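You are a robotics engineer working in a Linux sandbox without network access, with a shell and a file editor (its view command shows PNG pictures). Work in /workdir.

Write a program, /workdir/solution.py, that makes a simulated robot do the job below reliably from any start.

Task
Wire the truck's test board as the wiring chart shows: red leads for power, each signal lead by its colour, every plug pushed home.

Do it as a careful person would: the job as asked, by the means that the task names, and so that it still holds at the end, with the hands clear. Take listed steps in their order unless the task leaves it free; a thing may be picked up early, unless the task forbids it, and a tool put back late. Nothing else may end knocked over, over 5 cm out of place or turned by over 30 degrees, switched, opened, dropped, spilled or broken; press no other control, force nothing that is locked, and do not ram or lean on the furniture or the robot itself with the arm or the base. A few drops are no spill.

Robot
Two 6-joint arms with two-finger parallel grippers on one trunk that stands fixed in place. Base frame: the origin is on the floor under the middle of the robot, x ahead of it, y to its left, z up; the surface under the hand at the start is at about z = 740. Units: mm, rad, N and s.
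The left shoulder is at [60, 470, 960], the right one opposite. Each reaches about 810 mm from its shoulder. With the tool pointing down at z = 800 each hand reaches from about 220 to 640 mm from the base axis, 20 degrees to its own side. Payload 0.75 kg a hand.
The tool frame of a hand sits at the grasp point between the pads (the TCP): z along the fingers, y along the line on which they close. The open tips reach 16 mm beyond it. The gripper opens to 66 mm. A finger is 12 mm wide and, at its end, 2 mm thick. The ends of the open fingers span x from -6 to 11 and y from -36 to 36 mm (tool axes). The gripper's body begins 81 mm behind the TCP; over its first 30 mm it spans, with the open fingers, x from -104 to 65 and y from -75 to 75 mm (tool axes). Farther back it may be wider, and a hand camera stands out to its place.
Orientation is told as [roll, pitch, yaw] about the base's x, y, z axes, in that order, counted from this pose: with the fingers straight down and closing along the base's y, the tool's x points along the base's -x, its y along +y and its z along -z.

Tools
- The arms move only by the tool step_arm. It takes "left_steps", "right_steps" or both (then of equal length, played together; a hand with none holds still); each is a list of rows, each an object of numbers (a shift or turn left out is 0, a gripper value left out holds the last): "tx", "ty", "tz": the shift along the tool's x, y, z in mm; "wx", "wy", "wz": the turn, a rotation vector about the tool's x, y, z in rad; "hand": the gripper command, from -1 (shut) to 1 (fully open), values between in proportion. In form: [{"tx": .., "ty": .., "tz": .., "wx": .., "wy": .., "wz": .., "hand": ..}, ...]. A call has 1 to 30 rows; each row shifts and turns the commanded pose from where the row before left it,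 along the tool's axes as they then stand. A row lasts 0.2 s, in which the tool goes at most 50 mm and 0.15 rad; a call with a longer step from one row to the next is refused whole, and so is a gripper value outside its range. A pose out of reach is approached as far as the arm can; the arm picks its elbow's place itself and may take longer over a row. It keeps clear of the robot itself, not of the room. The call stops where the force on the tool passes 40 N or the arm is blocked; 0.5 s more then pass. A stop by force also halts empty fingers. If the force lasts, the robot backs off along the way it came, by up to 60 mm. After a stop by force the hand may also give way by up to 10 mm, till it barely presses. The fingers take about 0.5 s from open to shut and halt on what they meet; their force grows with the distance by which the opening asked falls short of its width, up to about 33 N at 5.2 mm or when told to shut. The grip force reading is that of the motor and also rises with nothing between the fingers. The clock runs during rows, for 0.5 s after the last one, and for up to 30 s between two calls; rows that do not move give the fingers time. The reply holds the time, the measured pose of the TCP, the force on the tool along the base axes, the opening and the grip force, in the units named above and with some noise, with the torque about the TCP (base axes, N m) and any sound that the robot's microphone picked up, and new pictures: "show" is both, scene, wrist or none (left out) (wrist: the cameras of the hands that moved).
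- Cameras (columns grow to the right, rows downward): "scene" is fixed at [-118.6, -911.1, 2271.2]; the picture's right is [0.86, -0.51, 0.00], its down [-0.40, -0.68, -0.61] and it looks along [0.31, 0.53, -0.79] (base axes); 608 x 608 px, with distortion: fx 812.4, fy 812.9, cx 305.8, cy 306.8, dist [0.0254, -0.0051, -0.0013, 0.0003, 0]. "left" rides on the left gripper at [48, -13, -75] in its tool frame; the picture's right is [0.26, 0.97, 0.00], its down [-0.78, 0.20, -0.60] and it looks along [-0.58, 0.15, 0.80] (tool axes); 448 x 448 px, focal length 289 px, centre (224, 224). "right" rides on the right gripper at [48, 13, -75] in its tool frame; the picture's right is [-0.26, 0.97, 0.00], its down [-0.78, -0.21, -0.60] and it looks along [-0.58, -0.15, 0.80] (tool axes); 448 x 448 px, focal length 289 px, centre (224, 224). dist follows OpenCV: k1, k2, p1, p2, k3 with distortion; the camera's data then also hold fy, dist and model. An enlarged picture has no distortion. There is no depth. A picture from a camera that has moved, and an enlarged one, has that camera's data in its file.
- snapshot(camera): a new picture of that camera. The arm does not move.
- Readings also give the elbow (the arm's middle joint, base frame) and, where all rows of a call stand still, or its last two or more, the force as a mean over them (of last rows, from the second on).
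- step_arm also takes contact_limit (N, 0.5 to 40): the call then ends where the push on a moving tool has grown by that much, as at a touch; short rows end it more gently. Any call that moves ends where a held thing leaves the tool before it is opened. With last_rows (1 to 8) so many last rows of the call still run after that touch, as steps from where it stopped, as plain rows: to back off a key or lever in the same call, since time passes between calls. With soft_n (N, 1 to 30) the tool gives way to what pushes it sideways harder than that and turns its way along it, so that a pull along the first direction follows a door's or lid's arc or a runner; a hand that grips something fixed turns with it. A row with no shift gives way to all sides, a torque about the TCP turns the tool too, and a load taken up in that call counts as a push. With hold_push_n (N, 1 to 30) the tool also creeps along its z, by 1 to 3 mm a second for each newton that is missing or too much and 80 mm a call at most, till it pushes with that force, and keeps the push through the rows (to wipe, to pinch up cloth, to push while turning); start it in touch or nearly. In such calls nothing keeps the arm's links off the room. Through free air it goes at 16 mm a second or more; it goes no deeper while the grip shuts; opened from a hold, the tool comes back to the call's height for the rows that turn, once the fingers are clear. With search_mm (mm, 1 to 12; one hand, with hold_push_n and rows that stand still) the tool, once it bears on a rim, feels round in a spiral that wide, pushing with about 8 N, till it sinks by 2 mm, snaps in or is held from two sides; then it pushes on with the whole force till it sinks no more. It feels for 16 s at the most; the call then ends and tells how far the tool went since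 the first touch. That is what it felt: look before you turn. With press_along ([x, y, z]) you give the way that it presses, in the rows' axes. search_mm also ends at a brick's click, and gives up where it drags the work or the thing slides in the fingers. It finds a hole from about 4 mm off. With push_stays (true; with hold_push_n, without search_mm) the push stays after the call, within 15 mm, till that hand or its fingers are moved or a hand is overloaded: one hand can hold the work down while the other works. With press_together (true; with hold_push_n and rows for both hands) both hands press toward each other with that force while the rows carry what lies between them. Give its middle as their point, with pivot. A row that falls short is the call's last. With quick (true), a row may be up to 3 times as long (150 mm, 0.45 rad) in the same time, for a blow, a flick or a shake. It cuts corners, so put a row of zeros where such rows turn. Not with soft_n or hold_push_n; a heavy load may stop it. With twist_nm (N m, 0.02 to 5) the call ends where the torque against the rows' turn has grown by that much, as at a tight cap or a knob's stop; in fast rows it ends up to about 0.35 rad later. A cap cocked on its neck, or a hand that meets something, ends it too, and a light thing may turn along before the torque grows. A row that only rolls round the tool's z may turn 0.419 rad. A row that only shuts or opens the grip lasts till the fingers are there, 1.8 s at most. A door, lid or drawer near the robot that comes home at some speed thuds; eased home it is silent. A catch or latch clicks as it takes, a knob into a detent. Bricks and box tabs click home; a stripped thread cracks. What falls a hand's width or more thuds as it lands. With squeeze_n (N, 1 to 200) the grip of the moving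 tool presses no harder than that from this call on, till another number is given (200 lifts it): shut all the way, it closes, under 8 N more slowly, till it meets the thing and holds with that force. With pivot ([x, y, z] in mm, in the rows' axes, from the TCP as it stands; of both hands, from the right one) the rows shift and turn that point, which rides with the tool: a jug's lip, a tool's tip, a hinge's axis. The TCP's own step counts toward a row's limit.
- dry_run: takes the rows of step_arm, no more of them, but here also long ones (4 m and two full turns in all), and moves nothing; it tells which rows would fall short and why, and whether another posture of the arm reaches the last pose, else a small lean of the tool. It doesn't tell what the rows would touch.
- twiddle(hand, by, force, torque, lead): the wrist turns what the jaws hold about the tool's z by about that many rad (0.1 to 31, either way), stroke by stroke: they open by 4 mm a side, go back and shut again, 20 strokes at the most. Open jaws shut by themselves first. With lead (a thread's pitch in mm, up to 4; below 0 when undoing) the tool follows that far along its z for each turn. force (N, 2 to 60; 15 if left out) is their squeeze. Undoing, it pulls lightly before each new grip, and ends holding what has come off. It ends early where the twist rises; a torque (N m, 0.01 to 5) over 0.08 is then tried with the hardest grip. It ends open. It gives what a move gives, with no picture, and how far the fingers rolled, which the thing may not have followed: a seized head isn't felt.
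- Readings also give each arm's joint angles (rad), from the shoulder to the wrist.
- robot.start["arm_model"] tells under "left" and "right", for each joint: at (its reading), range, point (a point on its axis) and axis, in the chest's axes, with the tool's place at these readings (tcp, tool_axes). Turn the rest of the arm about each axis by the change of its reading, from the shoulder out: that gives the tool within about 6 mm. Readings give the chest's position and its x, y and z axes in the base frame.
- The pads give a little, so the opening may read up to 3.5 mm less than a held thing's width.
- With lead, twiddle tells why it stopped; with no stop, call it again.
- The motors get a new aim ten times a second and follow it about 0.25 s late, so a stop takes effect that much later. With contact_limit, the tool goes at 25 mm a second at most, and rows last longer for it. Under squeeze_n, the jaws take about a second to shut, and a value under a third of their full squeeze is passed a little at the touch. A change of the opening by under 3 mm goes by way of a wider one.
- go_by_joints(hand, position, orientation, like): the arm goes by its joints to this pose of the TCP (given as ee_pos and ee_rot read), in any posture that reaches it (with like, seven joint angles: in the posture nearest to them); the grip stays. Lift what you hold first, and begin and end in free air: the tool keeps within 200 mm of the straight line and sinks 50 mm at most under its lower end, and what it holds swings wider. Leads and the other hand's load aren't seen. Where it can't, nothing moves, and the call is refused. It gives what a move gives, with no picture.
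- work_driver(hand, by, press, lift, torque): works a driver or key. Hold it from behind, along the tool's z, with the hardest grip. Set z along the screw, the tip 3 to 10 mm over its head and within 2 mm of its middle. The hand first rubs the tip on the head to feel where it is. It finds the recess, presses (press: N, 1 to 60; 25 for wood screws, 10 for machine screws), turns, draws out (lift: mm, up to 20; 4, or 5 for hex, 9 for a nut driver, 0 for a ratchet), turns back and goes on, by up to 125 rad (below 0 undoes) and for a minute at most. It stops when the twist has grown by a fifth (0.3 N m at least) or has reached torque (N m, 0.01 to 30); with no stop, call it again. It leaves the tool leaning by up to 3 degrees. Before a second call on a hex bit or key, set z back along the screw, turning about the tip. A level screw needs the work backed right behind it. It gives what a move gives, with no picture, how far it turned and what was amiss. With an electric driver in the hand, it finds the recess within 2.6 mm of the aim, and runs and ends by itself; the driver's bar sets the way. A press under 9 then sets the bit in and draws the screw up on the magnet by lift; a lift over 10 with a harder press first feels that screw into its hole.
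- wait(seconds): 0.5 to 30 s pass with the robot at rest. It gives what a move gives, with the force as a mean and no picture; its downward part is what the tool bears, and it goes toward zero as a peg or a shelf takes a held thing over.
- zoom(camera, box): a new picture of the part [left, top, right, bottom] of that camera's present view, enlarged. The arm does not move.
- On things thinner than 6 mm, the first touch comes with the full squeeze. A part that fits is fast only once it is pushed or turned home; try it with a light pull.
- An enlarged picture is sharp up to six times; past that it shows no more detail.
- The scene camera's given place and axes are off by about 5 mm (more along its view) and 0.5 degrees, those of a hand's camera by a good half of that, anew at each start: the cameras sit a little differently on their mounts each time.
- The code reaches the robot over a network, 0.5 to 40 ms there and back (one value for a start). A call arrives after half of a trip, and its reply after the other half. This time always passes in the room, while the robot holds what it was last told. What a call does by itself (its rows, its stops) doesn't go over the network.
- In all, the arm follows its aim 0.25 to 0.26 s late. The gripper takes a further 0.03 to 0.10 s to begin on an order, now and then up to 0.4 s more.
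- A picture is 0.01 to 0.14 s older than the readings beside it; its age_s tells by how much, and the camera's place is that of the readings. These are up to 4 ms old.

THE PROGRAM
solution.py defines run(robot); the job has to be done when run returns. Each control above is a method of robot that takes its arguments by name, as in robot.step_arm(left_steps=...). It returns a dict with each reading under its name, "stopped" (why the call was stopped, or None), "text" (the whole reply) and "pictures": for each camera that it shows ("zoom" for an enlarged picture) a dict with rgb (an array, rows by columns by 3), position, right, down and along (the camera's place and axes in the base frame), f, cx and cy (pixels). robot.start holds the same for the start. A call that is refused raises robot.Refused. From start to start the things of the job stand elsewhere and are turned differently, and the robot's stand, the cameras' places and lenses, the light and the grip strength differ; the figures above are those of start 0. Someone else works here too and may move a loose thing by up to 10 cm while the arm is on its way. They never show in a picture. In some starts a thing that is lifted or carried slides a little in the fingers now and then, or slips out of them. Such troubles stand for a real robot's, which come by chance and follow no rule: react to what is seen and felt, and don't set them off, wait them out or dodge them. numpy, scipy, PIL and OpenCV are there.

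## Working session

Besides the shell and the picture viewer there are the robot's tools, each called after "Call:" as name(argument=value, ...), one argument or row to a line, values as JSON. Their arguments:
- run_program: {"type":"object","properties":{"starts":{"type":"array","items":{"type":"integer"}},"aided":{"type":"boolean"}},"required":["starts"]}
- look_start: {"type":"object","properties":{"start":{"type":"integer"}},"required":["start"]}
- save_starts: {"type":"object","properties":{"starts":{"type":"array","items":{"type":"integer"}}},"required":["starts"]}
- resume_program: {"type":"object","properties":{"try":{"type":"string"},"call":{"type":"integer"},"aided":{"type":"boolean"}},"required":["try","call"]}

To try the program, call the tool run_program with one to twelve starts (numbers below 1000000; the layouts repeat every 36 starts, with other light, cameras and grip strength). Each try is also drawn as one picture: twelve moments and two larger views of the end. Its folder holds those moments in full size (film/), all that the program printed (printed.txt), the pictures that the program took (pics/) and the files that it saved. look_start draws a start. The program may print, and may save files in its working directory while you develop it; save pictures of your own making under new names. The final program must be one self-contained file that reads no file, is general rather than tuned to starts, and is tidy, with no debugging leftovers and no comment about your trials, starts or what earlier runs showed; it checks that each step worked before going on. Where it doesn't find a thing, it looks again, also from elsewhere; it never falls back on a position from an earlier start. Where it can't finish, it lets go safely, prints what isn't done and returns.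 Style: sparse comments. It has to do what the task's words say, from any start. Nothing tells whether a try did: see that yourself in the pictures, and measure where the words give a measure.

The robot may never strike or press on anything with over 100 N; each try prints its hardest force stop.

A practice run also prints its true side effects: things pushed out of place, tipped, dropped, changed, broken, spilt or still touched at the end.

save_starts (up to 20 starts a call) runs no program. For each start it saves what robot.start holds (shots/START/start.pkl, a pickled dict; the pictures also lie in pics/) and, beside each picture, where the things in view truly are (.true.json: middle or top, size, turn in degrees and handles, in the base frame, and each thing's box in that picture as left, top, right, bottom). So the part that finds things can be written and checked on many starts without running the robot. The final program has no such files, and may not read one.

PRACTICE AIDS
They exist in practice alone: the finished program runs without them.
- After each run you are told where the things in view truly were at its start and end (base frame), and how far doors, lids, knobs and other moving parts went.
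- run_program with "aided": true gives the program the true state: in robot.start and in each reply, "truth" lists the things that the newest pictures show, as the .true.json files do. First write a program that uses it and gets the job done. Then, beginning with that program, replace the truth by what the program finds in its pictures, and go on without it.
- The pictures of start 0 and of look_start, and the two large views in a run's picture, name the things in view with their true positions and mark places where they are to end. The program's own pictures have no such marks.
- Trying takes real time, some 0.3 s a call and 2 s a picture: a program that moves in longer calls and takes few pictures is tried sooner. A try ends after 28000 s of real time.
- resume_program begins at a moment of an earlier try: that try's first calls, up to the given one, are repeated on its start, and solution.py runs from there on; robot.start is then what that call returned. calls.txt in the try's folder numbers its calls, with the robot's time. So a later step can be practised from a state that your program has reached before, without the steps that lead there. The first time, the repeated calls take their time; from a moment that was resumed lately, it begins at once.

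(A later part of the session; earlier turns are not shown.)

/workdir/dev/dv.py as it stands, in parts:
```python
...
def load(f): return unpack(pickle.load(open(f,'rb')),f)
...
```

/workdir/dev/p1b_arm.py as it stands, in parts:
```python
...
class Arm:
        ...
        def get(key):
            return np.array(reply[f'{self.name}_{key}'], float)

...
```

```bash
cd /workdir; cat dev/p3_task.py
```

```text
# ---------------------------------------------------------------- planning

WIRING = [('yellow', 0, 3), ('yellow', 1, 5), ('yellow', 2, 4), ('yellow', 6, 8), ('yellow', 7, 9),
          ('black', 10, 13), ('purple', 11, 12), ('blue', 14, 17), ('green', 15, 18), ('orange', 16, 19)]
COLOUR_AT = {k: colour for colour, *sockets in WIRING for k in sockets}
PARTNER = {k: a + b - k for _, a, b in WIRING for k in (a, b)}
LEANS = np.radians(np.arange(5, 51, 5))
TALL = 75.0
HOVER = 50.0
CARRY = 35.0
BULK = np.array([(x, y, z) for x in (-104, -60, -20, 20, 65) for y in (-75, -38, 0, 38, 75) for z in (-81, -111)], float)

# How a plug is moved: `grasp` is the hand's pose in the plug's frame and `slant` the plug's turn in the socket.
# With a `place` it is laid on the table instead, and with `tug` it is drawn there by its tail.
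Plan = collections.namedtuple('Plan', 'cost arm grasp slant place tug', defaults=(None,) * 5)


class Plug:
    def __init__(self, colour, pose):
        self.colour, self.shape, self.pose = colour, shape_of(colour), pose
        self.mate = self.socket = None
        self.score = self.clutter = self.tail_clutter = self.troubles = self.shifts = 0


def seat(shape, socket, depth=None, slant=(0, 0, 0)):
    """The pose of a plug whose tip is so deep in a socket; pushed home if no depth is given."""
    depth = shape.tip - shape.shoulder if depth is None else depth
    return pose(turn(slant), (depth, socket_y(socket), 0)) @ pose(np.eye(3), -shape.tip * X)


def lying(shape, x, y, heading):
    return pose(turn(Z * heading), (x, y, TABLE + shape.rest))


def grasp_of(shape, lean, turned=False, tug=False):
    """The pose of the hand in the frame of a plug that lies on the table."""
    along = (-1 - 20 * max(lean - 0.7, 0) if shape is POWER else 1) - 22 * np.tan(max(0.33 - lean, 0))
    along = shape.tail - 1 - 5 * turned if tug else along
    return hand_at(np.array([along, 0, 5 * np.sin(lean) - shape.rest]), np.pi * turned, lean)


def backed(hand, by):
    return shifted(hand, -by * hand[:3, 2])


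def raised(hand, level=CARRY):
    return shifted(hand, max(level - apply(hand, TIPS)[2], 0) * Z)


def crowding(hand, opening):
    """Zero where the gripper is well clear of the board, infinite where it would touch."""
    blade = FINGER[0][:4] + np.linspace(0, 1, 5)[:, None, None] * (FINGER[0][[4, 6, 5, 7]] - FINGER[0][:4])
    fingers = np.vstack([finger_points(blade.reshape(-1, 3), side, opening) for side in (1, -1)])
    x, _, z = apply(hand, fingers).T
    room = np.maximum(-x, z - TOP).min()
    x, _, z = apply(hand, BULK).T
    body = min(np.maximum(-x, z - TOP).min(), np.maximum(35 - x, z - TALL).min(), z.min() - TABLE, 130 - x.max())
    return np.inf if min(room, body - 4) < 0 else max(3 - room, 0) + max(15 - body, 0) / 3


def alike(A, B):
    return np.linalg.norm((A - B)[:2, 3]) < 12 and abs(wrap(heading_of(A) - heading_of(B))) < 0.5


def under_loop(points, a, b):
    """Tells which points the lead between two sockets will cover or enclose."""
    middle, half = socket_y((a + b) / 2), abs(a - b) * PITCH / 2
    return np.abs(points[..., 0] / 178) ** 3 + np.abs((points[..., 1] - middle) / (half + 22)) ** 3 < 1


def to_segment(point, a, b):
    along = np.clip(((point - a) * (b - a)).sum(-1) / (((b - a) ** 2).sum(-1) + 1e-6), 0, 1)
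    return np.linalg.norm(a + along[..., None] * (b - a) - point, axis=-1)


def clutter_at(chart, plug):
    """How much lies beside a plug or, worse, on it; and how much lies beside its tail."""
    def share(names, xs, ys):
        points = apply(plug.pose, np.vstack([patch(xs, ys, 1), patch(xs, ys, 1) * [1, -1, 1]]))
        return np.nan_to_num(np.max([chart.at(chart.maps[name], points) for name in names], 0)).mean()

    shape, side = plug.shape, plug.shape.width / 2
    others = [name for name in chart.maps if name not in (plug.colour, 'black')]
    body = 15 * share(chart.maps, (-9, 9), (side + 3, side + 9)) + 50 * share(others, (-6, 16), (0.5, side - 2.5))
    if plug.colour != 'black':
        body += 50 * share(['black'], (-5, 7), (0.5, side - 3))
    return body, 25 * share(chart.maps, (shape.tail - 8, shape.tail + 3), (6, 11))


def seating(view, colour, socket):
    """The pose of the plug in a socket and how well the picture bears it out."""
    shape = shape_of(colour)
    starts = [shifted(seat(shape, socket), -out * X) for out in np.arange(0, shape.tip - shape.shoulder + 1, 4)]
    fits = [fit_plug(view, colour, start, (3, 0.7, 0.5, 0.05, 0.06, 0.1), (1.6, 1.0, 0.7, 0.5)) for start in starts]
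    M, share = max(fits, key=lambda fit: fit[1] + 0.01 * fit[0][0, 3])
    note('  seat', socket, '%.2f' % share, gap(M, starts[0]) * [1, 1, 1, 57, 57, 57])  #D
    return M, share


# ---------------------------------------------------------------- the job

class Job:
    def __init__(self, robot):
        self.calibration = Calibration()
        self.arms = [Arm(robot, name, self.calibration) for name in ('left', 'right')]
        self.home, self.loose, self.tried, self.parked, self.chart = {}, [], set(), set(), None

    def rise(self, arm, *targets, **options):
        """Lifts the empty hand clear and takes it on; tells whether it got there."""
        for _ in range(3):
            if arm.go(raised(arm.tool(), 70), *targets, **options):
                return True
            arm.go(shifted(arm.tool(), np.array([-15, 0, 15])), speed=10)
        return False

    def park(self, arm):
        if arm not in self.parked and self.rise(arm, hand_at(np.array([-240, arm.side * 400, 230]), 0, 0), opening=OPENING):
            self.parked.add(arm)
        return arm in self.parked

    def make_room(self, arm):
        if not all(self.park(other) for other in self.arms if other is not arm):
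            raise Stuck('An arm is held fast.')
        self.parked.discard(arm)

    # -- looking

    def find_board(self):
        for arm in self.arms:
            arm.mount = find_mount(arm.look([60, 100, 388, 428]))[0]
        for x, y, lean in ((-170, 150, 0.25), (-120, 200, 0.25), (-230, 120, 0.3)):
            seen = []
            for arm in self.arms:
                arm.go(hand_at(np.array([x, arm.side * y, 210]), -0.26 * arm.side, lean), exact=True)
                view = arm.look()
                seen.append(self.calibration.sight(view) and self.calibration.sight(arm.look([112, 112, 336, 336])))
                chart = Chart([view], (-110, view.cam[1, 3]), (100, 200), TABLE)
                white = np.nanmedian(sample(view.masked(view.rgb), view.project(chart.grid[::4, ::4])), (0, 1))
                arm.cast = white / white.mean()
            if all(seen):
                return
        raise Stuck('The board was not found.')

    def overlook(self, y):
        """Takes a hand to where its camera sees the table around y from high above."""
        options = []
        for arm, lower, aside in itertools.product(self.arms, (0, 25, 50), (0, 25, 50)):
            hand = hand_at(np.array([-320 + lower / 2, y + arm.side * aside, 345 - lower]), -0.26 * arm.side, 0.12)
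            options.append((arm.strain(hand) + (lower + aside) / 20 + 2 * (arm in self.parked), arm, hand))
        _, arm, hand = min(options, key=lambda option: option[0])
        self.make_room(arm)
        self.rise(arm, hand, opening=OPENING, rest=1)
        return arm

    def survey(self, y, least=1.0):
        """Charts the table around y and brings the list of loose plugs up to date."""
        y = np.clip(y, -350, 350)
        arm = self.overlook(y)
        views = [arm.look([left, 0, left + 244, 244]) for left in ((0, 204) if y > 0 else (204, 0))]
        seen = [view for view in views if self.calibration.sight(view)]
        for view in views:
            view.cam = (seen or views)[-1].cam
        self.chart = Chart(views, (-175, y), (225, 350), TABLE + 5)
        for colour in MIXES:
            self.list_plugs(colour, least)
        self.pair_up()
        dump(views[0], 'survey', seen=len(seen), more=[pack(views[1])], plugs=[(p.colour, p.pose) for p in self.loose], pairs=[(p.pose, p.mate.pose) for p in self.loose if p.mate], home=list(self.home))  #D
        note('survey %.0f' % y, len(seen), ' '.join(p.colour[:3] + '(%.0f,%.0f,%.0f|%.1f|%.0f,%.0f)' % (*p.pose[:2, 3], np.degrees(heading_of(p.pose)), p.score, p.clutter, p.tail_clutter) for p in self.loose if self.chart.shows(p.pose, 0)))  #D

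    def inspect(self, first):
        """Looks at five sockets and notes which hold a plug; returns the plugs that are not fully home."""
        sockets, middle = self.tried & set(range(first, first + 5)), socket_y(first + 2)
        if not sockets:
            return []
        view = self.overlook(middle).look_at(middle * Y, 130)
        seen = self.calibration.sight(view)
        dump(view, 'seats', plugs=[(COLOUR_AT[k], seat(shape_of(COLOUR_AT[k]), k)) for k in sockets], home=sockets)  #D
        crept = []
        for socket in sockets if seen else ():
            M, share = seating(view, COLOUR_AT[socket], socket)
            plug = self.home.pop(socket, None)
            if share > (0.25 if plug else 0.55):
                known, plug = plug is not None, plug or Plug(COLOUR_AT[socket], M)
                plug.socket, self.home[socket] = socket, plug
                if not known or M[0, 3] < seat(plug.shape, socket)[0, 3] - 1.8:
                    note('CREPT', socket, known)  #D
                    plug.pose = M
                    crept.append(plug)
            elif plug:  #D
                note('EMPTY', socket)  #D
        return crept

    def sweep(self, least=1.0):
        """Goes over the whole board and table; tells whether every plug was found home."""
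        crept = []
        for first in (15, 10, 5, 0)[::-1 if self.arms[1] in self.parked else 1]:
            crept += self.inspect(first)
            if len(self.home) < len(COLOUR_AT):
                self.survey(socket_y(first + 2) + 35 * (least < 1), least)
        for plug in crept:
            self.move(plug, plug.socket)
        return not crept and len(self.home) == len(COLOUR_AT)

    def list_plugs(self, colour, least):
        before = [plug for plug in self.loose if plug.colour == colour]
        found = []
        for score, M in find_plugs(self.chart, colour, 0.75):
            known = next((plug for plug in before if alike(plug.pose, M) and plug not in found), None)
            if self.chart.shows(M, 0) and (known or score > least + 0.15 * (colour == 'black')):
                plug = known or Plug(colour, M)
                plug.pose, plug.score = M, score
                plug.clutter, plug.tail_clutter = clutter_at(self.chart, plug)
                found.append(plug)
        hidden = [plug for plug in before if not self.chart.shows(plug.pose, 8)
                  and all(np.linalg.norm((plug.pose - other.pose)[:2, 3]) > 12 for other in found)]
        ranked = sorted(found + hidden, key=lambda plug: 0.3 * (plug in hidden) - plug.score)
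        count = sum(COLOUR_AT[k] == colour and k not in self.home for k in COLOUR_AT)
        self.loose = [plug for plug in self.loose if plug.colour != colour] + ranked[:count]

    def pair_up(self):
        """Finds which plugs share a lead: red ones by their cables and by what was known before."""
        plugs = self.loose + [plug for k, plug in self.home.items() if PARTNER[k] not in self.home]
        reds = [plug for plug in plugs if plug.shape is POWER]
        shown = [k for k, plug in enumerate(reds) if self.chart.shows(plug.pose, 0)]
        costs = np.full((len(reds), len(reds)), 55.0)
        if len(shown) > 1:
            costs[np.ix_(shown, shown)] = cable_costs(self.chart, [reds[k].pose for k in shown])
        for (i, a), (j, b) in itertools.permutations(enumerate(reds), 2):
            along, across, _ = apply(inverse(a.pose), b.pose[:3, 3])
            loose = (a.socket is None) + (b.socket is None)
            abreast = loose == 2 and abs(along) < 8 and 34 < abs(across) < 50 and a.pose[:3, 0] @ b.pose[:3, 0] > 0.96
            costs[i, j] -= 25 * (a.mate is b) + 10 * abreast
            costs[i, j] += 100 * (not loose or np.hypot(along, across) > LEAD + 50)
        for plug in plugs:
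            plug.mate = next((other for other in plugs if other.colour == plug.colour != 'yellow' and other is not plug), None)
        pairs = pairings(costs, range(len(reds)))[1]
        for i, j in pairs:
            reds[i].mate, reds[j].mate = reds[j], reds[i]
        note(' pairs', [(round(reds[i].pose[1, 3]), round(reds[j].pose[1, 3]), round(costs[i, j])) for i, j in pairs]) if shown else 0  #D

    # -- choosing

    def blockers(self, plug, socket):
        """The plugs of other leads that lie where this lead will hang."""
        return [other for other in self.loose if other not in (plug, plug.mate) and other.shifts < 2
                and other.troubles < 4 and under_loop(other.pose[:3, 3], socket, PARTNER[socket])]

    def effort(self, plug, socket):
        mate, partner = plug.mate, PARTNER[socket]
        mouth = np.array([-30, socket_y(socket), 0])
        cost = plug.clutter + 4 * plug.troubles + np.linalg.norm(plug.pose[:3, 3] - mouth) / 100
        if partner in self.home:
            return cost - 100
        own, goal = apply(inverse(mate.pose), [plug.pose[:3, 3], mouth])[:, 1]
        cost += 3 * (goal * np.sign(own) < 15) + ((plug.pose[1, 3] > mate.pose[1, 3]) != (socket < partner))
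        cost += max(np.linalg.norm(mate.pose[:3, 3] - mouth) - 220, 0) / 15
        return cost + mate.clutter / 2 + sum(6 + other.clutter / 2 for other in self.blockers(plug, socket))

    def choose(self):
        """The plug to move next and its socket, which is None if the plug is only in the way."""
        options = []
        for plug, socket in itertools.product(self.loose, COLOUR_AT):
            if plug.colour == COLOUR_AT[socket] and socket not in self.home and plug.troubles < 6:
                if plug.mate is not None and plug.mate.socket == (PARTNER[socket] if PARTNER[socket] in self.home else None):
                    options.append((self.effort(plug, socket), plug, socket))
        if not options:
            return None, None
        _, plug, socket = min(options, key=lambda option: option[0])
        blockers = self.blockers(plug, socket)
        if blockers:
            return min(blockers, key=lambda other: other.clutter + 4 * other.troubles), None
        return plug, socket

    def spots(self, plug, aside):
        """Free places for a plug, as (cost, pose), the best first; if it is put aside, clear of all loops to come."""
        chart, origin = self.chart, plug.pose[:3, 3]
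        grid = np.array(list(itertools.product(np.arange(-285, -50, 15), origin[1] + np.arange(-210, 211, 15),
                                               (-1.1, -0.55, 0, 0.55, 1.1))))
        grid = grid[np.abs(grid[:, 1]) < 470]
        places, headings = grid[:, :2], grid[:, 2]
        taken = np.maximum(np.max(list(chart.maps.values()), 0), ~chart.seen).astype(np.float32)
        cost = headings ** 2
        for weight, part in ((40, patch((-12, 12), (-18, 18), 3)), (20, patch((-36, 28), (-28, 28), 4))):
            offsets = np.array([turn(Z * heading)[:2] @ part.T for heading in headings[:5]]).transpose(0, 2, 1)
            points = places[:, None] + np.tile(offsets, (len(grid) // 5, 1, 1))
            cost += weight * np.nan_to_num(chart.at(cv2.blur(taken, (4, 4)), points), nan=1.0).mean(1)
        bend = apply(plug.pose, -150 * X)[:2]
        reach = places - bend
        cost += ((np.linalg.norm(reach, axis=1) - 130) / 45) ** 2
        cost += (wrap(headings - np.arctan2(reach[:, 1], reach[:, 0])) / 0.9) ** 2
        for other in self.loose:
            if other is not plug:
                cost += 4 * (to_segment(other.pose[:2, 3], bend, places) < 22)
        if plug.mate is not None:
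            span = np.maximum(np.linalg.norm(places - plug.mate.pose[:2, 3], axis=1) - 210, 0)
            cost += span / (10 if plug.mate.socket is None else 1)
        for _, a, b in WIRING if aside else ():
            cost += 25 * under_loop(places, a, b) * (a not in self.home or b not in self.home)
        order = np.argsort(cost)
        return [(cost[k], lying(plug.shape, *grid[k])) for k in np.r_[order[:30], order[30:900:6]]]

    def lift_cost(self, arm, plug, grasp, opening):
        hand = plug @ grasp
        cost = arm.strain(hand)
        if cost < np.inf:
            from_trunk = np.linalg.norm(apply(self.calibration.board() @ hand, BULK)[:, :2], axis=1).min()
            cost += arm.strain(backed(hand, HOVER)) / 2 + crowding(hand, opening) + max(130 - from_trunk, 0) ** 2 / 200
        return cost

    def ways_in(self, shape, socket):
        """The ways to hold a plug while it goes into a socket. A slant toward the shoulder adds reach."""
        slants = [(0.012, 0, 0.025), (0.025, 0, 0.05)] if shape is POWER else [(0.2, 0, 0), (0.4, 0, 0)]
        ways = []
        for arm, lean in itertools.product(self.arms, LEANS):
            grasp, options = grasp_of(shape, lean), []
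            for extra, slant in zip((0, 1.5, 3), -arm.side * np.array([(0, 0, 0)] + slants)):
                hand = seat(shape, socket, slant=slant) @ grasp
                cost = 2 * arm.strain(hand) + crowding(hand, shape.width) + arm.strain(raised(shifted(hand, -35 * X)))
                options.append(Plan(cost + extra + ((lean - 0.52) / 0.3) ** 2, arm, grasp, slant))
            ways.append(min(options, key=lambda way: way.cost))
        return [way for way in ways if way.cost < np.inf]

    def plan(self, plug, socket):
        shape = plug.shape
        ways = [] if socket is None else self.ways_in(shape, socket)

        def direct(start):
            plans = [way._replace(cost=way.cost + self.lift_cost(way.arm, start, way.grasp, shape.width + 10)) for way in ways]
            return min(plans + [Plan(np.inf)], key=lambda plan: plan.cost)

        best = direct(plug.pose)
        if plug.pose[2, 3] > -10:
            return best
        snags = plug.clutter + 3 * (plug.troubles % 3) - 4 * plug.shifts
        best = best._replace(cost=best.cost + max(snags, 0))
        if best.cost < 8:
            return best
        lifts = []
        for arm, lean, turned, tug in itertools.product(self.arms, LEANS[::2], (False, True), (False, True)):
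            grasp = grasp_of(shape, lean, turned, tug)
            cost = self.lift_cost(arm, plug.pose, grasp, 16 if tug else shape.width + 10) + abs(lean - 0.3)
            cost += 0.5 * (arm in self.parked) + (plug.tail_clutter + 3 if tug else max(snags, 0))
            lifts.append(Plan(cost, arm, grasp, tug=tug))
        lifts.sort(key=lambda lift: lift.cost)
        for onward, place in self.spots(plug, socket is None):
            if onward + lifts[0].cost >= best.cost:
                break
            onward += 0 if socket is None else direct(place).cost + (2 if snags > 5 else 6)
            for lift in lifts:
                if onward + lift.cost < best.cost:
                    cost = onward + lift.cost + self.lift_cost(lift.arm, place, lift.grasp, shape.width + 10)
                    if cost < best.cost:
                        best = lift._replace(cost=cost, place=place)
        return best

    # -- handling

    def locate(self, arm, plug):
        """Finds a plug again from close by; tells whether it still lies as planned."""
        view = arm.look()
        self.calibration.sight(view)
        found = [plug.pose]
        if plug.pose[2, 3] < -10:
            found = find_plugs(Chart([view], plug.pose[:2, 3], (65, 65), TABLE + plug.shape.rest), plug.colour, 0.55)
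            found = [M for _, M in found if np.linalg.norm((M - plug.pose)[:2, 3]) < 16]
        if not found:
            dump(view, 'gone', plugs=[(plug.colour, plug.pose)])  #D
            note(' GONE')  #D
            return False
        planned, plug.pose = plug.pose, fit_plug(view, plug.colour, found[0], (3, 3, 0.7, 0.15, 0.1, 0.2))[0]
        dump(view, 'hover', plugs=[(plug.colour, plug.pose)])  #D
        note(' hover', plug.pose[:3, 3], np.degrees(turn_of(plug.pose[:3, :3])))  #D
        return abs(wrap(heading_of(planned) - heading_of(plug.pose))) < 0.5

    def holds(self, arm, shape, tug=False):
        low, high = (1.2, 7.5) if tug else (13.9, 15.7) if shape is POWER else (8.4, 11.3)
        return low < arm.width < high

    def refit(self, arm, plug, held, view):
        """The plug's pose in the tool's frame, measured anew; it may have slid or tipped in the fingers."""
        tool = view.cam @ inverse(arm.mount)
        M, share = fit_plug(view, plug.colour, tool @ held, (1.5, 0.5, 1.5, 0.15, 0.08, 0.02))
        if share < (0.5 if plug.colour == 'black' else 0.72):
            for x, z, tip in itertools.product((-5, 0, 5), (-4, 0, 4), (-0.25, 0, 0.25)):
                start = tool @ held @ pose(turn(Y * tip), (x, 0, z))
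                other, value = fit_plug(view, plug.colour, start, (3, 0.5, 3, 0.15, 0.15, 0.02), (2.5, 1.5, 0.8, 0.5))
                M, share = (other, value) if value > share + 0.1 else (M, share)
        dump(view, 'held', plugs=[(plug.colour, M)], guess=tool @ held)  #D
        change = gap(inverse(tool) @ M, held)  #D
        note(' held %.2f' % share, (inverse(tool) @ M)[:3, 3], change[:3], np.degrees(change[3:]), arm.width)  #D
        return inverse(tool) @ M if share > 0.4 else held

    def let_go(self, arm, opening):
        arm.relax()
        arm.grip(opening)
        arm.go(backed(arm.tool(), 40), speed=20)

    def pick(self, plug, plan):
        """Takes a plug off the table or out of its socket; returns its pose in the tool's frame, or None."""
        arm, grasp, shape = plan.arm, plan.grasp, plug.shape
        opening, aloft = 16 if plan.tug else shape.width + 10, plug.pose[2, 3] > -10

        def levelled(M):
            level = lying(shape, *M[:2, 3], heading_of(M))
            return shifted(level, np.clip(M[2, 3] - level[2, 3], -2, 40 if aloft else 4) * Z)

        self.make_room(arm)
        hover = backed(plug.pose @ grasp, HOVER)
        if not self.rise(arm, raised(hover, 60), hover, opening=opening, exact=True) or not self.locate(arm, plug):
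            return None
        arm.go(backed(levelled(plug.pose) @ grasp, 17), speed=12, exact=True)
        view = arm.look_at(plug.pose[:3, 3], 170)
        found, share = fit_plug(view, plug.colour, plug.pose, (2.5, 2.5, 2, 0.2, 0.1, 0.1))
        dump(view, 'close', plugs=[(plug.colour, found)])  #D
        note(' close %.2f' % share, found[:3, 3], np.degrees(turn_of(found[:3, :3])))  #D
        for rise in (0, 4) if share > 0.35 else ():
            hand = shifted(levelled(found) @ grasp, rise * Z * (not plan.tug))
            arm.go(hand, speed=5)
            note(' down', gap(arm.tool(), hand)[:3], arm.force)  #D
            held = inverse(arm.tool()) @ found
            arm.grip(0)
            if self.holds(arm, shape, plan.tug):
                break
            note(' BAD GRIP', arm.width)  #D
            dump(arm.look(), 'badgrip')  #D
            arm.grip(opening)
        else:
            self.let_go(arm, opening)
            return None
        held = pose(inverse(grasp)[:3, :3], held[:3, 3] * [1, 0, 1])
        if shape is SIGNAL and arm.width < 9.8:
            held[:3, :3] = held[:3, :3] @ turn(X * np.pi / 6)
        here = arm.tool()
        if aloft:
            arm.go(shifted(here, -35 * X), speed=8)
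        elif plan.tug:
            note(' tugged', arm.width)  #D
            arm.go(shifted(here, 3 * Z), shifted(here, 4 * Z - 42 * found[:3, 0]), speed=12)
        else:
            arm.go(shifted(here, [-8 * (found[0, 3] > -50), 0, 25]), speed=20)
        return held

    def lay_down(self, plug, plan, place, held):
        arm, hand = plan.arm, place @ plan.grasp
        hand = shifted(hand, np.clip(place[2, 3] - (hand @ held)[2, 3], 0.5, 8) * Z)
        if arm.go(raised(arm.tool()), raised(hand), shifted(hand, 12 * Z), speed=35, exact=True):
            arm.go(hand, speed=6)
        else:
            arm.go(shifted(arm.tool(), (hand - arm.tool())[2, 3] * Z), speed=12)
        plug.pose = arm.tool() @ held
        self.let_go(arm, plug.shape.width + 10)

    def insert(self, plug, plan, socket, held):
        """Carries the held plug to its socket and pushes it in till it snaps home."""
        arm, shape = plan.arm, plug.shape
        full = shape.tip - shape.shoulder

        def hand(depth):
            unrolled = held[:3, :3] @ turn(X * np.arctan2(held[1, 2], held[1, 1])) if shape is SIGNAL else held[:3, :3]
            return seat(shape, socket, depth, plan.slant) @ inverse(pose(unrolled, held[:3, 3]))

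        def tip():
            return apply(arm.tool() @ held, shape.tip * X) - socket_y(socket) * Y

        if not arm.go(raised(arm.tool()), raised(hand(-30)), hand(-20), hand(-12), speed=35, exact=True):
            return False
        for attempt in range(4):
            if not self.holds(arm, shape):
                note(' DROPPED', arm.width)  #D
                return False
            seen = self.calibration.sight(arm.look())
            view = arm.look_at(seat(shape, socket, -4)[:3, 3], 190)
            seen = seen, self.calibration.sight(view)
            held = self.refit(arm, plug, held, view)
            note(' front', seen, tip(), 'crowd %.1f' % crowding(hand(full), shape.width))  #D
            if crowding(hand(full - 1), shape.width) + arm.strain(hand(0)) == np.inf:
                note(' ODD HOLD')  #D
                return False
            near, inside = arm.joints_for(hand(-4)), arm.joints_for(hand(2))
            run_up = near - np.where(inside > near, 0.008, -0.008)
            arm.go(hand(-8), run_up, near, hand(-2.5), speed=6, exact=True)
            note(' pre', tip())  #D
            if np.linalg.norm(tip()) > 13:
                note(' ODD BLOCKED')  #D
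                return False
            arm.heard = arm.heard.replace('snap', '')
            arm.go(run_up, near, inside, speed=5)
            note(' try', tip(), arm.force)  #D
            for force in (3, 6, 9, 12, 15, 18, 21):
                if force > 9 and tip()[0] < 2:
                    break
                arm.press(hand(max(tip()[0], 0) + 2), apply(held, shape.tip * X), force * X)
                note(' push', force, tip(), arm.force, arm.heard)  #D
                if 'snap' in arm.heard:
                    arm.press(hand(full + 1), apply(held, shape.tip * X), 13 * X)
                    note(' firm', tip(), arm.force, np.degrees(gap(arm.tool(), hand(full))[3:]))  #D
                    return True
            dump(arm.look_at(seat(shape, socket, 0)[:3, 3], 190), 'stuck', plugs=[(plug.colour, arm.tool() @ held)])  #D
            arm.relax()
            arm.go(hand(-16), hand(-12), speed=8, exact=True)
        return False

    def move(self, plug, socket):
        """Plugs a plug in or lays it elsewhere; tells whether that went as planned."""
        plan = self.plan(plug, socket)
        arm, shape, origin = plan.arm, plug.shape, plug.pose
        note('PLAN', plug.colour, socket, plug.pose[:2, 3], '%.0f deg' % np.degrees(heading_of(plug.pose)), 'cost %.1f' % plan.cost, arm and arm.name, None if arm is None else 'lean %.0f' % np.degrees(np.arccos(-plan.grasp[2, 2])), 'TUG' if plan.tug else '', '' if plan.slant is None else plan.slant * 57, '' if plan.place is None else np.r_[plan.place[:2, 3], np.degrees(heading_of(plan.place))].round())  #D
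        held = None if arm is None else self.pick(plug, plan)
        if held is None:
            return False
        if plan.place is not None:
            plug.shifts += 1
            self.lay_down(plug, plan, plan.place, held)
            return True
        if plug.socket is not None:
            self.loose.append(self.home.pop(socket))
            plug.socket = None
        self.tried.add(socket)
        if self.insert(plug, plan, socket, held):
            plug.pose, plug.socket, self.home[socket] = seat(shape, socket), socket, plug
            self.loose.remove(plug)
            self.let_go(arm, shape.width + 16)
            dump(arm.look_at(plug.pose[:3, 3], 150), 'home', plugs=[(plug.colour, plug.pose)])  #D
            note('HOME', socket)  #D
            return True
        arm.trail = Trail()
        if arm.width > 2:
            arm.go(shifted(arm.tool(), -15 * X), speed=10)
            self.lay_down(plug, plan, lying(shape, min(origin[0, 3], -70), origin[1, 3], heading_of(origin)), held)
        else:
            self.let_go(arm, shape.width + 10)
        return False

    def wire(self):
        self.sweep()
        fresh, searches = True, 0
        for _ in range(60):
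            plug, socket = self.choose()
            for _ in range(3):
                if plug is None or fresh and self.chart.shows(plug.pose, 8):
                    break
                self.survey(plug.pose[1, 3] if socket is None else 0.75 * plug.pose[1, 3] + 0.25 * socket_y(socket))
                fresh, (plug, socket) = True, self.choose()
            if plug is not None:
                plug.troubles += not self.move(plug, socket)
                self.arms[0].robot.save()  #D
            elif self.sweep(0.75 if searches % 2 else 1.0) or searches > 5:
                return
            else:
                searches += 1
            if any('pop' in arm.heard for arm in self.arms):
                self.arms[0].heard = self.arms[1].heard = ''
                self.sweep()
            fresh = False


class Stuck(Exception):
    pass


def run(robot):
    cv2.setNumThreads(1)
    robot = Rec(robot)  #D
    job = Job(robot)
    robot.job = job  #D
    try:
        job.find_board()
        job.wire()
    except Stuck as trouble:
        print(trouble)
    for arm in job.arms:
        job.park(arm)
    for colour, a, b in WIRING:
        if a not in job.home or b not in job.home:
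            print(f'Not done: the {cable_of(colour)} lead between sockets {a + 1} and {b + 1}, counted from the left.')
    robot.save(True)  #D
```

```bash
cd /workdir; cat dev/dv.py dev/n.py dev/q8.py dev/q4.py; ls; ls tries 2>/dev/null | tail -20
```

```text
import sys,glob; sys.path.insert(0,'/workdir/dev')
from u import pickle,save
def note(*a,**k): pass
def dump(*a,**k): pass
for _f in sorted(glob.glob('/workdir/dev/p[0-9]*.py')): exec(compile(open(_f).read(),_f,'exec'))
np.set_printoptions(precision=2,suppress=True,linewidth=200)
def unpack(d,f):
    v=View.__new__(View); v.__dict__.update(d); v.even=None; v.file=f
    if 'png' in d: v.rgb=cv2.imdecode(d['png'],1)
    v.rgb=v.rgb.astype(np.float32)
    v.free=np.unpackbits(d['bits']).reshape(SIZE,SIZE)>0 if 'bits' in d else v.finger_mask()==0
    v.all=[v]+[unpack(m,f) for m in d.get('more',[])]
    return v
def load(f): return unpack(pickle.load(open(f,'rb')),f)
def run_dir(n):
    n,_,s=str(n).partition(':'); return sorted(glob.glob('/workdir/runs/%03d_start%s'%(int(n),s or '*')))[0]
def views(n,pat='*'): return [load(f) for f in sorted(glob.glob(run_dir(n)+'/v[0-9]*_'+pat+'.pkl'))]
def draw(v,board=True,plugs=None,fingers=True,gain=1):
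    im=np.clip(v.rgb*gain,0,255).astype(np.uint8)
    if board:
        for a,b in zip(v.project(EDGE_AT-EDGE_HALF),v.project(EDGE_AT+EDGE_HALF)):
            if abs(a).max()<2000: cv2.line(im,tuple((a*16).astype(int)),tuple((b*16).astype(int)),(255,0,255),1,cv2.LINE_AA,4)
    if fingers:
        c,_=cv2.findContours((~v.free).astype(np.uint8),cv2.RETR_LIST,cv2.CHAIN_APPROX_NONE); cv2.drawContours(im,c,-1,(0,120,120),1)
    for col,M in (plugs if plugs is not None else getattr(v,'plugs',[])):
        for s in shape_of(col).solids: cv2.polylines(im,[cv2.convexHull(np.clip(v.project(apply(M,s))*16,-1e6,1e6).astype(np.int32))],True,(255,255,255),1,cv2.LINE_AA,4)
    im=np.ascontiguousarray(im[::-1,::-1])
    cv2.putText(im,v.file.split('/')[-1][1:-4],(3,14),0,.55,(255,255,0),1,cv2.LINE_AA)
    return im
def topdown(v,x=(50,-340),half=350,y=None,step=1.):
    y=v.cam[1,3] if y is None else y
    g=np.stack(np.meshgrid(np.arange(x[0],x[1],-step),np.arange(y+half,y-half,-step),[TABLE+2],indexing='ij'),-1)[:,:,0]
    im=np.zeros(g.shape,np.float32)
    for w in v.all:
        e=sample(w.masked(w.balanced()*215),w.project(g)); im=np.where(np.isfinite(e),e,im)
    im=np.clip(im,0,255).astype(np.uint8)
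    def px(P):
        P=v.on_level(v.project(np.asarray(P,float)),TABLE+2); return np.stack([(y+half-P[...,1])/step,(x[0]-P[...,0])/step],-1)
    cv2.putText(im,v.file.split('/')[-2][4:]+' '+v.file.split('/')[-1][1:-4],(3,im.shape[0]-6),0,.5,(255,255,0),1,cv2.LINE_AA)
    return im,px
def sheet(ims,cols=4,name='m',size=None):
    if size: ims=[cv2.resize(i,(size,size*i.shape[0]//i.shape[1]),interpolation=cv2.INTER_AREA) for i in ims]
    ims=list(ims)+[ims[0]*0]*(-len(ims)%cols); save(name,np.vstack([np.hstack(ims[i:i+cols]) for i in range(0,len(ims),cols)]))
def select(run,spec):
    fs=sorted(glob.glob(run_dir(run)+'/v[0-9]*.pkl')); sel=[]
    for a in spec.split(','):
        if a[0].isdigit():
            lo,_,hi=a.partition('-'); sel+=[f for f in fs if int(lo)<=int(f.split('/')[-1][1:5])<=int(hi or lo)]
        else: sel+=[f for f in fs if a in f.split('/')[-1]]
    return sel
if __name__=='__main__':
    args=[a for a in sys.argv[1:] if a not in ('raw','top')]; raw='raw' in sys.argv
    sel=[f for r,s in zip(args[::2],args[1::2]) for f in select(r,s)][:24]
    if 'top' in sys.argv:
        ims=[]
        for f in sel:
            v=load(f); im,px=topdown(v)
            for col,M in ([] if raw else getattr(v,'plugs',[])): cv2.arrowedLine(im,*[tuple(p) for p in px(apply(M,[[0,0,0],[28,0,0]])).astype(int).tolist()],(0,255,255),1,cv2.LINE_AA)
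            for A,B in ([] if raw else getattr(v,'pairs',[])): cv2.line(im,*[tuple(p) for p in px([A[:3,3],B[:3,3]]).astype(int).tolist()],(255,0,255),1,cv2.LINE_AA)
            ims.append(im)
        sheet(ims,min(len(ims),2 if len(ims)<=4 else 3 if len(ims)<=12 else 4),size=None if len(ims)<=4 else 500 if len(ims)<=12 else 400)
    else:
        ims=[draw(load(f),not raw,[] if raw else None,not raw,1.25) for f in sel]
        sheet(ims,min(len(ims),4 if len(ims)<=12 else 6),size=None if len(ims)<=4 else 380 if len(ims)<=12 else 280)
"""compact notes: n.py RUN[:start] [from_time [to_time]] [full]"""
import sys,glob,re
n,_,s=sys.argv[1].partition(':'); full='full' in sys.argv; a=[x for x in sys.argv[2:] if x!='full']
t0=float(a[0]) if a else 0; t1=float(a[1]) if len(a)>1 else 1e9
for d in sorted(glob.glob('/workdir/runs/%03d_start%s'%(int(n),s or '*'))):
    print('==',d.split('/')[-1]); out=[]; cyc=None
    L=[l.rstrip() for l in open(d+'/notes.txt') if re.match(r' *\d+ v\d',l) and t0<=float(l.split()[0])<=t1]
    sq=lambda l: re.sub(r'\[ +','[',re.sub(r' +',' ',l.strip())).replace('. ',' ').replace('.]',']')
    if full:
        for l in L: print(sq(l)[:230])
        continue
    i=0
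    while i<len(L):
        l=L[i]
        if ' PLAN ' in l:
            j=i+1
            while j<len(L) and not re.search(r' (PLAN|survey|pairs|EMPTY) ',L[j]): j+=1
            body=L[i+1:j]; odd=[b for b in body if re.search('BAD|GONE|DROP|STOP|HEARD|ODD',b)]
            tries=sum(' try ' in b for b in body); home=any('HOME' in b for b in body)
            p=sq(l).replace('PLAN ','').replace(' [0 0 0]','').replace(' [-0 -0 -0]','').replace(' deg cost',' c')
            print(p[:95],'| %s tries %d'%('HOME' if home else '--',tries) if tries else '', *[' !'+' '.join(sq(b).split()[1:])[:60] for b in odd])
            i=j
        else:
            if not re.search(' (survey|pairs) ',l): print(sq(l)[:200])
            i+=1
"""matcher test: q8.py k tag step runs..."""
import sys,time; sys.path.insert(0,'/workdir/dev')
from dv import *
rng=np.random.default_rng(1); res=collections.Counter(); T=[]
k=float(sys.argv[1]); tag=sys.argv[2]; bad=[]
for run in sys.argv[4:]:
  notes=open(run_dir(run)+'/notes.txt').read()
  for f in select(run,tag)[::int(sys.argv[3])]:
    v=load(f); n=int(f.split('/')[-1][1:5])
    if tag=='held':
        if not re.search(r'v%d  push.*snap'%n,notes) if (re:=__import__('re')) else 0: continue
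        col,M=v.plugs[0]; v.cover(apply(M,np.vstack(shape_of(col).solids))); sock=round(9.5-M[1,3]/42)
    for w in v.all:
        if w.frames(EDGE_AT).sum()<20: continue
        m=fit_edges(w,w.cam,np.diag(np.r_[[.3]*3,[.001]*3]**2))
        if not m: res['noref']+=1; bad.append('%s:%d noref %s'%(run,n,w.share)); continue
        true=w.cam=m[0]; P=np.median(EDGE_AT[w.frames(EDGE_AT)],axis=0)[None] if tag!='held' else socket_y(sock)*Y[None]
        if tag=='held': res['hole %s'%shows_hole(w,sock)]+=1
        sd=np.r_[[1.5]*3,[.008]*3]*(1 if tag=='survey' else 1.2); cov=np.diag(sd**2)
        for _ in range(2):
            w.cam=nudge(true,k*sd*rng.normal(size=6)); t=time.time()
            for g in (1,3,7):
                m=match_board(w,cov*g*g)
                if m: break
            T.append(time.time()-t)
            if not m: res['fail']+=1; bad.append('%s:%d fail %s'%(run,n,w.share)); continue
            e=np.linalg.norm(w.project(P,m[0])-w.project(P,true))/w.f*np.linalg.norm(P-true[:3,3]); w.cam=m[0]
            h='' if tag!='held' else ' hole' if shows_hole(w,sock) else ' nohole'
            res[('ok%d'%g if e<1 else 'WRONG')+h]+=1
            if e>=1: bad.append('%s:%d err %.1f %s %d%s'%(run,n,e,w.share,g,h))
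print(sorted(res.items()),'%.2f s'%np.mean(T)); print('; '.join(bad[:14]))
"""nearest surveys: q4.py RUN:start n,n,n ..."""
import sys; sys.path.insert(0,'/workdir/dev')
from dv import *
ims=[]
for r,spec in zip(sys.argv[1::2],sys.argv[2::2]):
    fs=select(r,'survey'); num=np.array([int(f.split('/')[-1][1:5]) for f in fs])
    for n in spec.split(','): ims.append(topdown(load(fs[np.abs(num-int(n)).argmin()]),x=(25,-335),half=320)[0])
sheet(ims,3,size=540)
__pycache__
dev
dev_bak_017
dev_bak_018
out
pics
runs
shots
solution.py
start0
```

```bash
cd /workdir; ls runs | tail -40; cat dev/q3.py; python3 dev/q3.py 18 1,3,6,13; python3 -c "
import json
d=json.load(open('shots/0/pics/000_scene.true.json'))
print(type(d), d.keys() if isinstance(d,dict) else len(d))
t=d if isinstance(d,list) else d.get('things',d)
for x in (t[:6] if isinstance(t,list) else list(t.items())[:6]): print(x)
"
```

```text
004_start0
005_start0
006_start0
007_start0
008_start0
009_start0
010_start0
011_start0
012_start0
013_start1
013_start3
013_start4
014_start0
015_start0
016_start0
016_start1
016_start10
016_start11
016_start2
016_start3
016_start4
016_start5
016_start6
016_start7
016_start8
016_start9
017_start0
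017_start1
018_start1
018_start10
018_start11
018_start13
018_start18
018_start2
018_start3
018_start4
018_start5
018_start6
018_start7
018_start9
"""mosaic of the first sweep of each start of a run"""
import sys; sys.path.insert(0,'/workdir/dev')
from dv import *
def mosaic(fs,step=1.0):
    g=np.stack(np.meshgrid(np.arange(30,-340,-step),np.arange(520,-520,-step),[TABLE+2],indexing='ij'),-1)[:,:,0]
    im=np.zeros(g.shape,np.float32); best=np.full(g.shape[:2],1e9)
    for f in fs:
        for w in load(f).all:
            e=sample(w.masked(w.balanced()*215),w.project(g)); d=np.abs(g[...,1]-w.cam[1,3])
            ok=np.isfinite(e[...,0])&(d<best); im[ok]=e[ok]; best[ok]=d[ok]
    im=np.clip(im,0,255).astype(np.uint8); cv2.putText(im,fs[0].split('/')[-2][4:],(3,im.shape[0]-6),0,.6,(255,0,0),1,cv2.LINE_AA); return im
if __name__=='__main__':
    ims=[mosaic(select('%s:%s'%(sys.argv[1],s),'survey')[:4]) for s in sys.argv[2].split(',')]
    sheet(ims,2,size=900)
<class 'dict'> dict_keys(['time_s', 'things'])
{'name': 'red power lead', 'centre': [377.0, 409.0, 743.0], 'corners': [[318.0, 401.0, 742.0], [448.0, 376.0, 744.0], [455.0, 417.0, 744.0], [325.0, 435.0, 742.0]], 'top_z': 744.0, 'box': [192, 217, 243, 244]}
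{'name': 'power plug', 'centre': [472.0, 414.0, 744.0], 'size': [16.0, 9.0, 37.0], 'yaw': -100.0, 'tilt': 90, 'foot_top_z': [740.0, 749.0]}
{'name': 'power plug', 'centre': [465.0, 373.0, 744.0], 'size': [16.0, 9.0, 37.0], 'yaw': -100.0, 'tilt': 90, 'foot_top_z': [740.0, 749.0]}
{'name': 'red power lead', 'centre': [420.0, 231.0, 747.0], 'corners': [[372.0, 252.0, 747.0], [369.0, 205.0, 747.0], [493.0, 215.0, 745.0], [494.0, 257.0, 744.0]], 'top_z': 752.0, 'box': [242, 252, 286, 287]}
{'name': 'power plug', 'centre': [511.0, 257.0, 744.0], 'size': [16.0, 9.0, 37.0], 'yaw': -91.0, 'tilt': 90, 'foot_top_z': [740.0, 749.0]}
{'name': 'power plug', 'centre': [511.0, 215.0, 744.0], 'size': [16.0, 9.0, 37.0], 'yaw': -91.0, 'tilt': 90, 'foot_top_z': [740.0, 749.0]}
```

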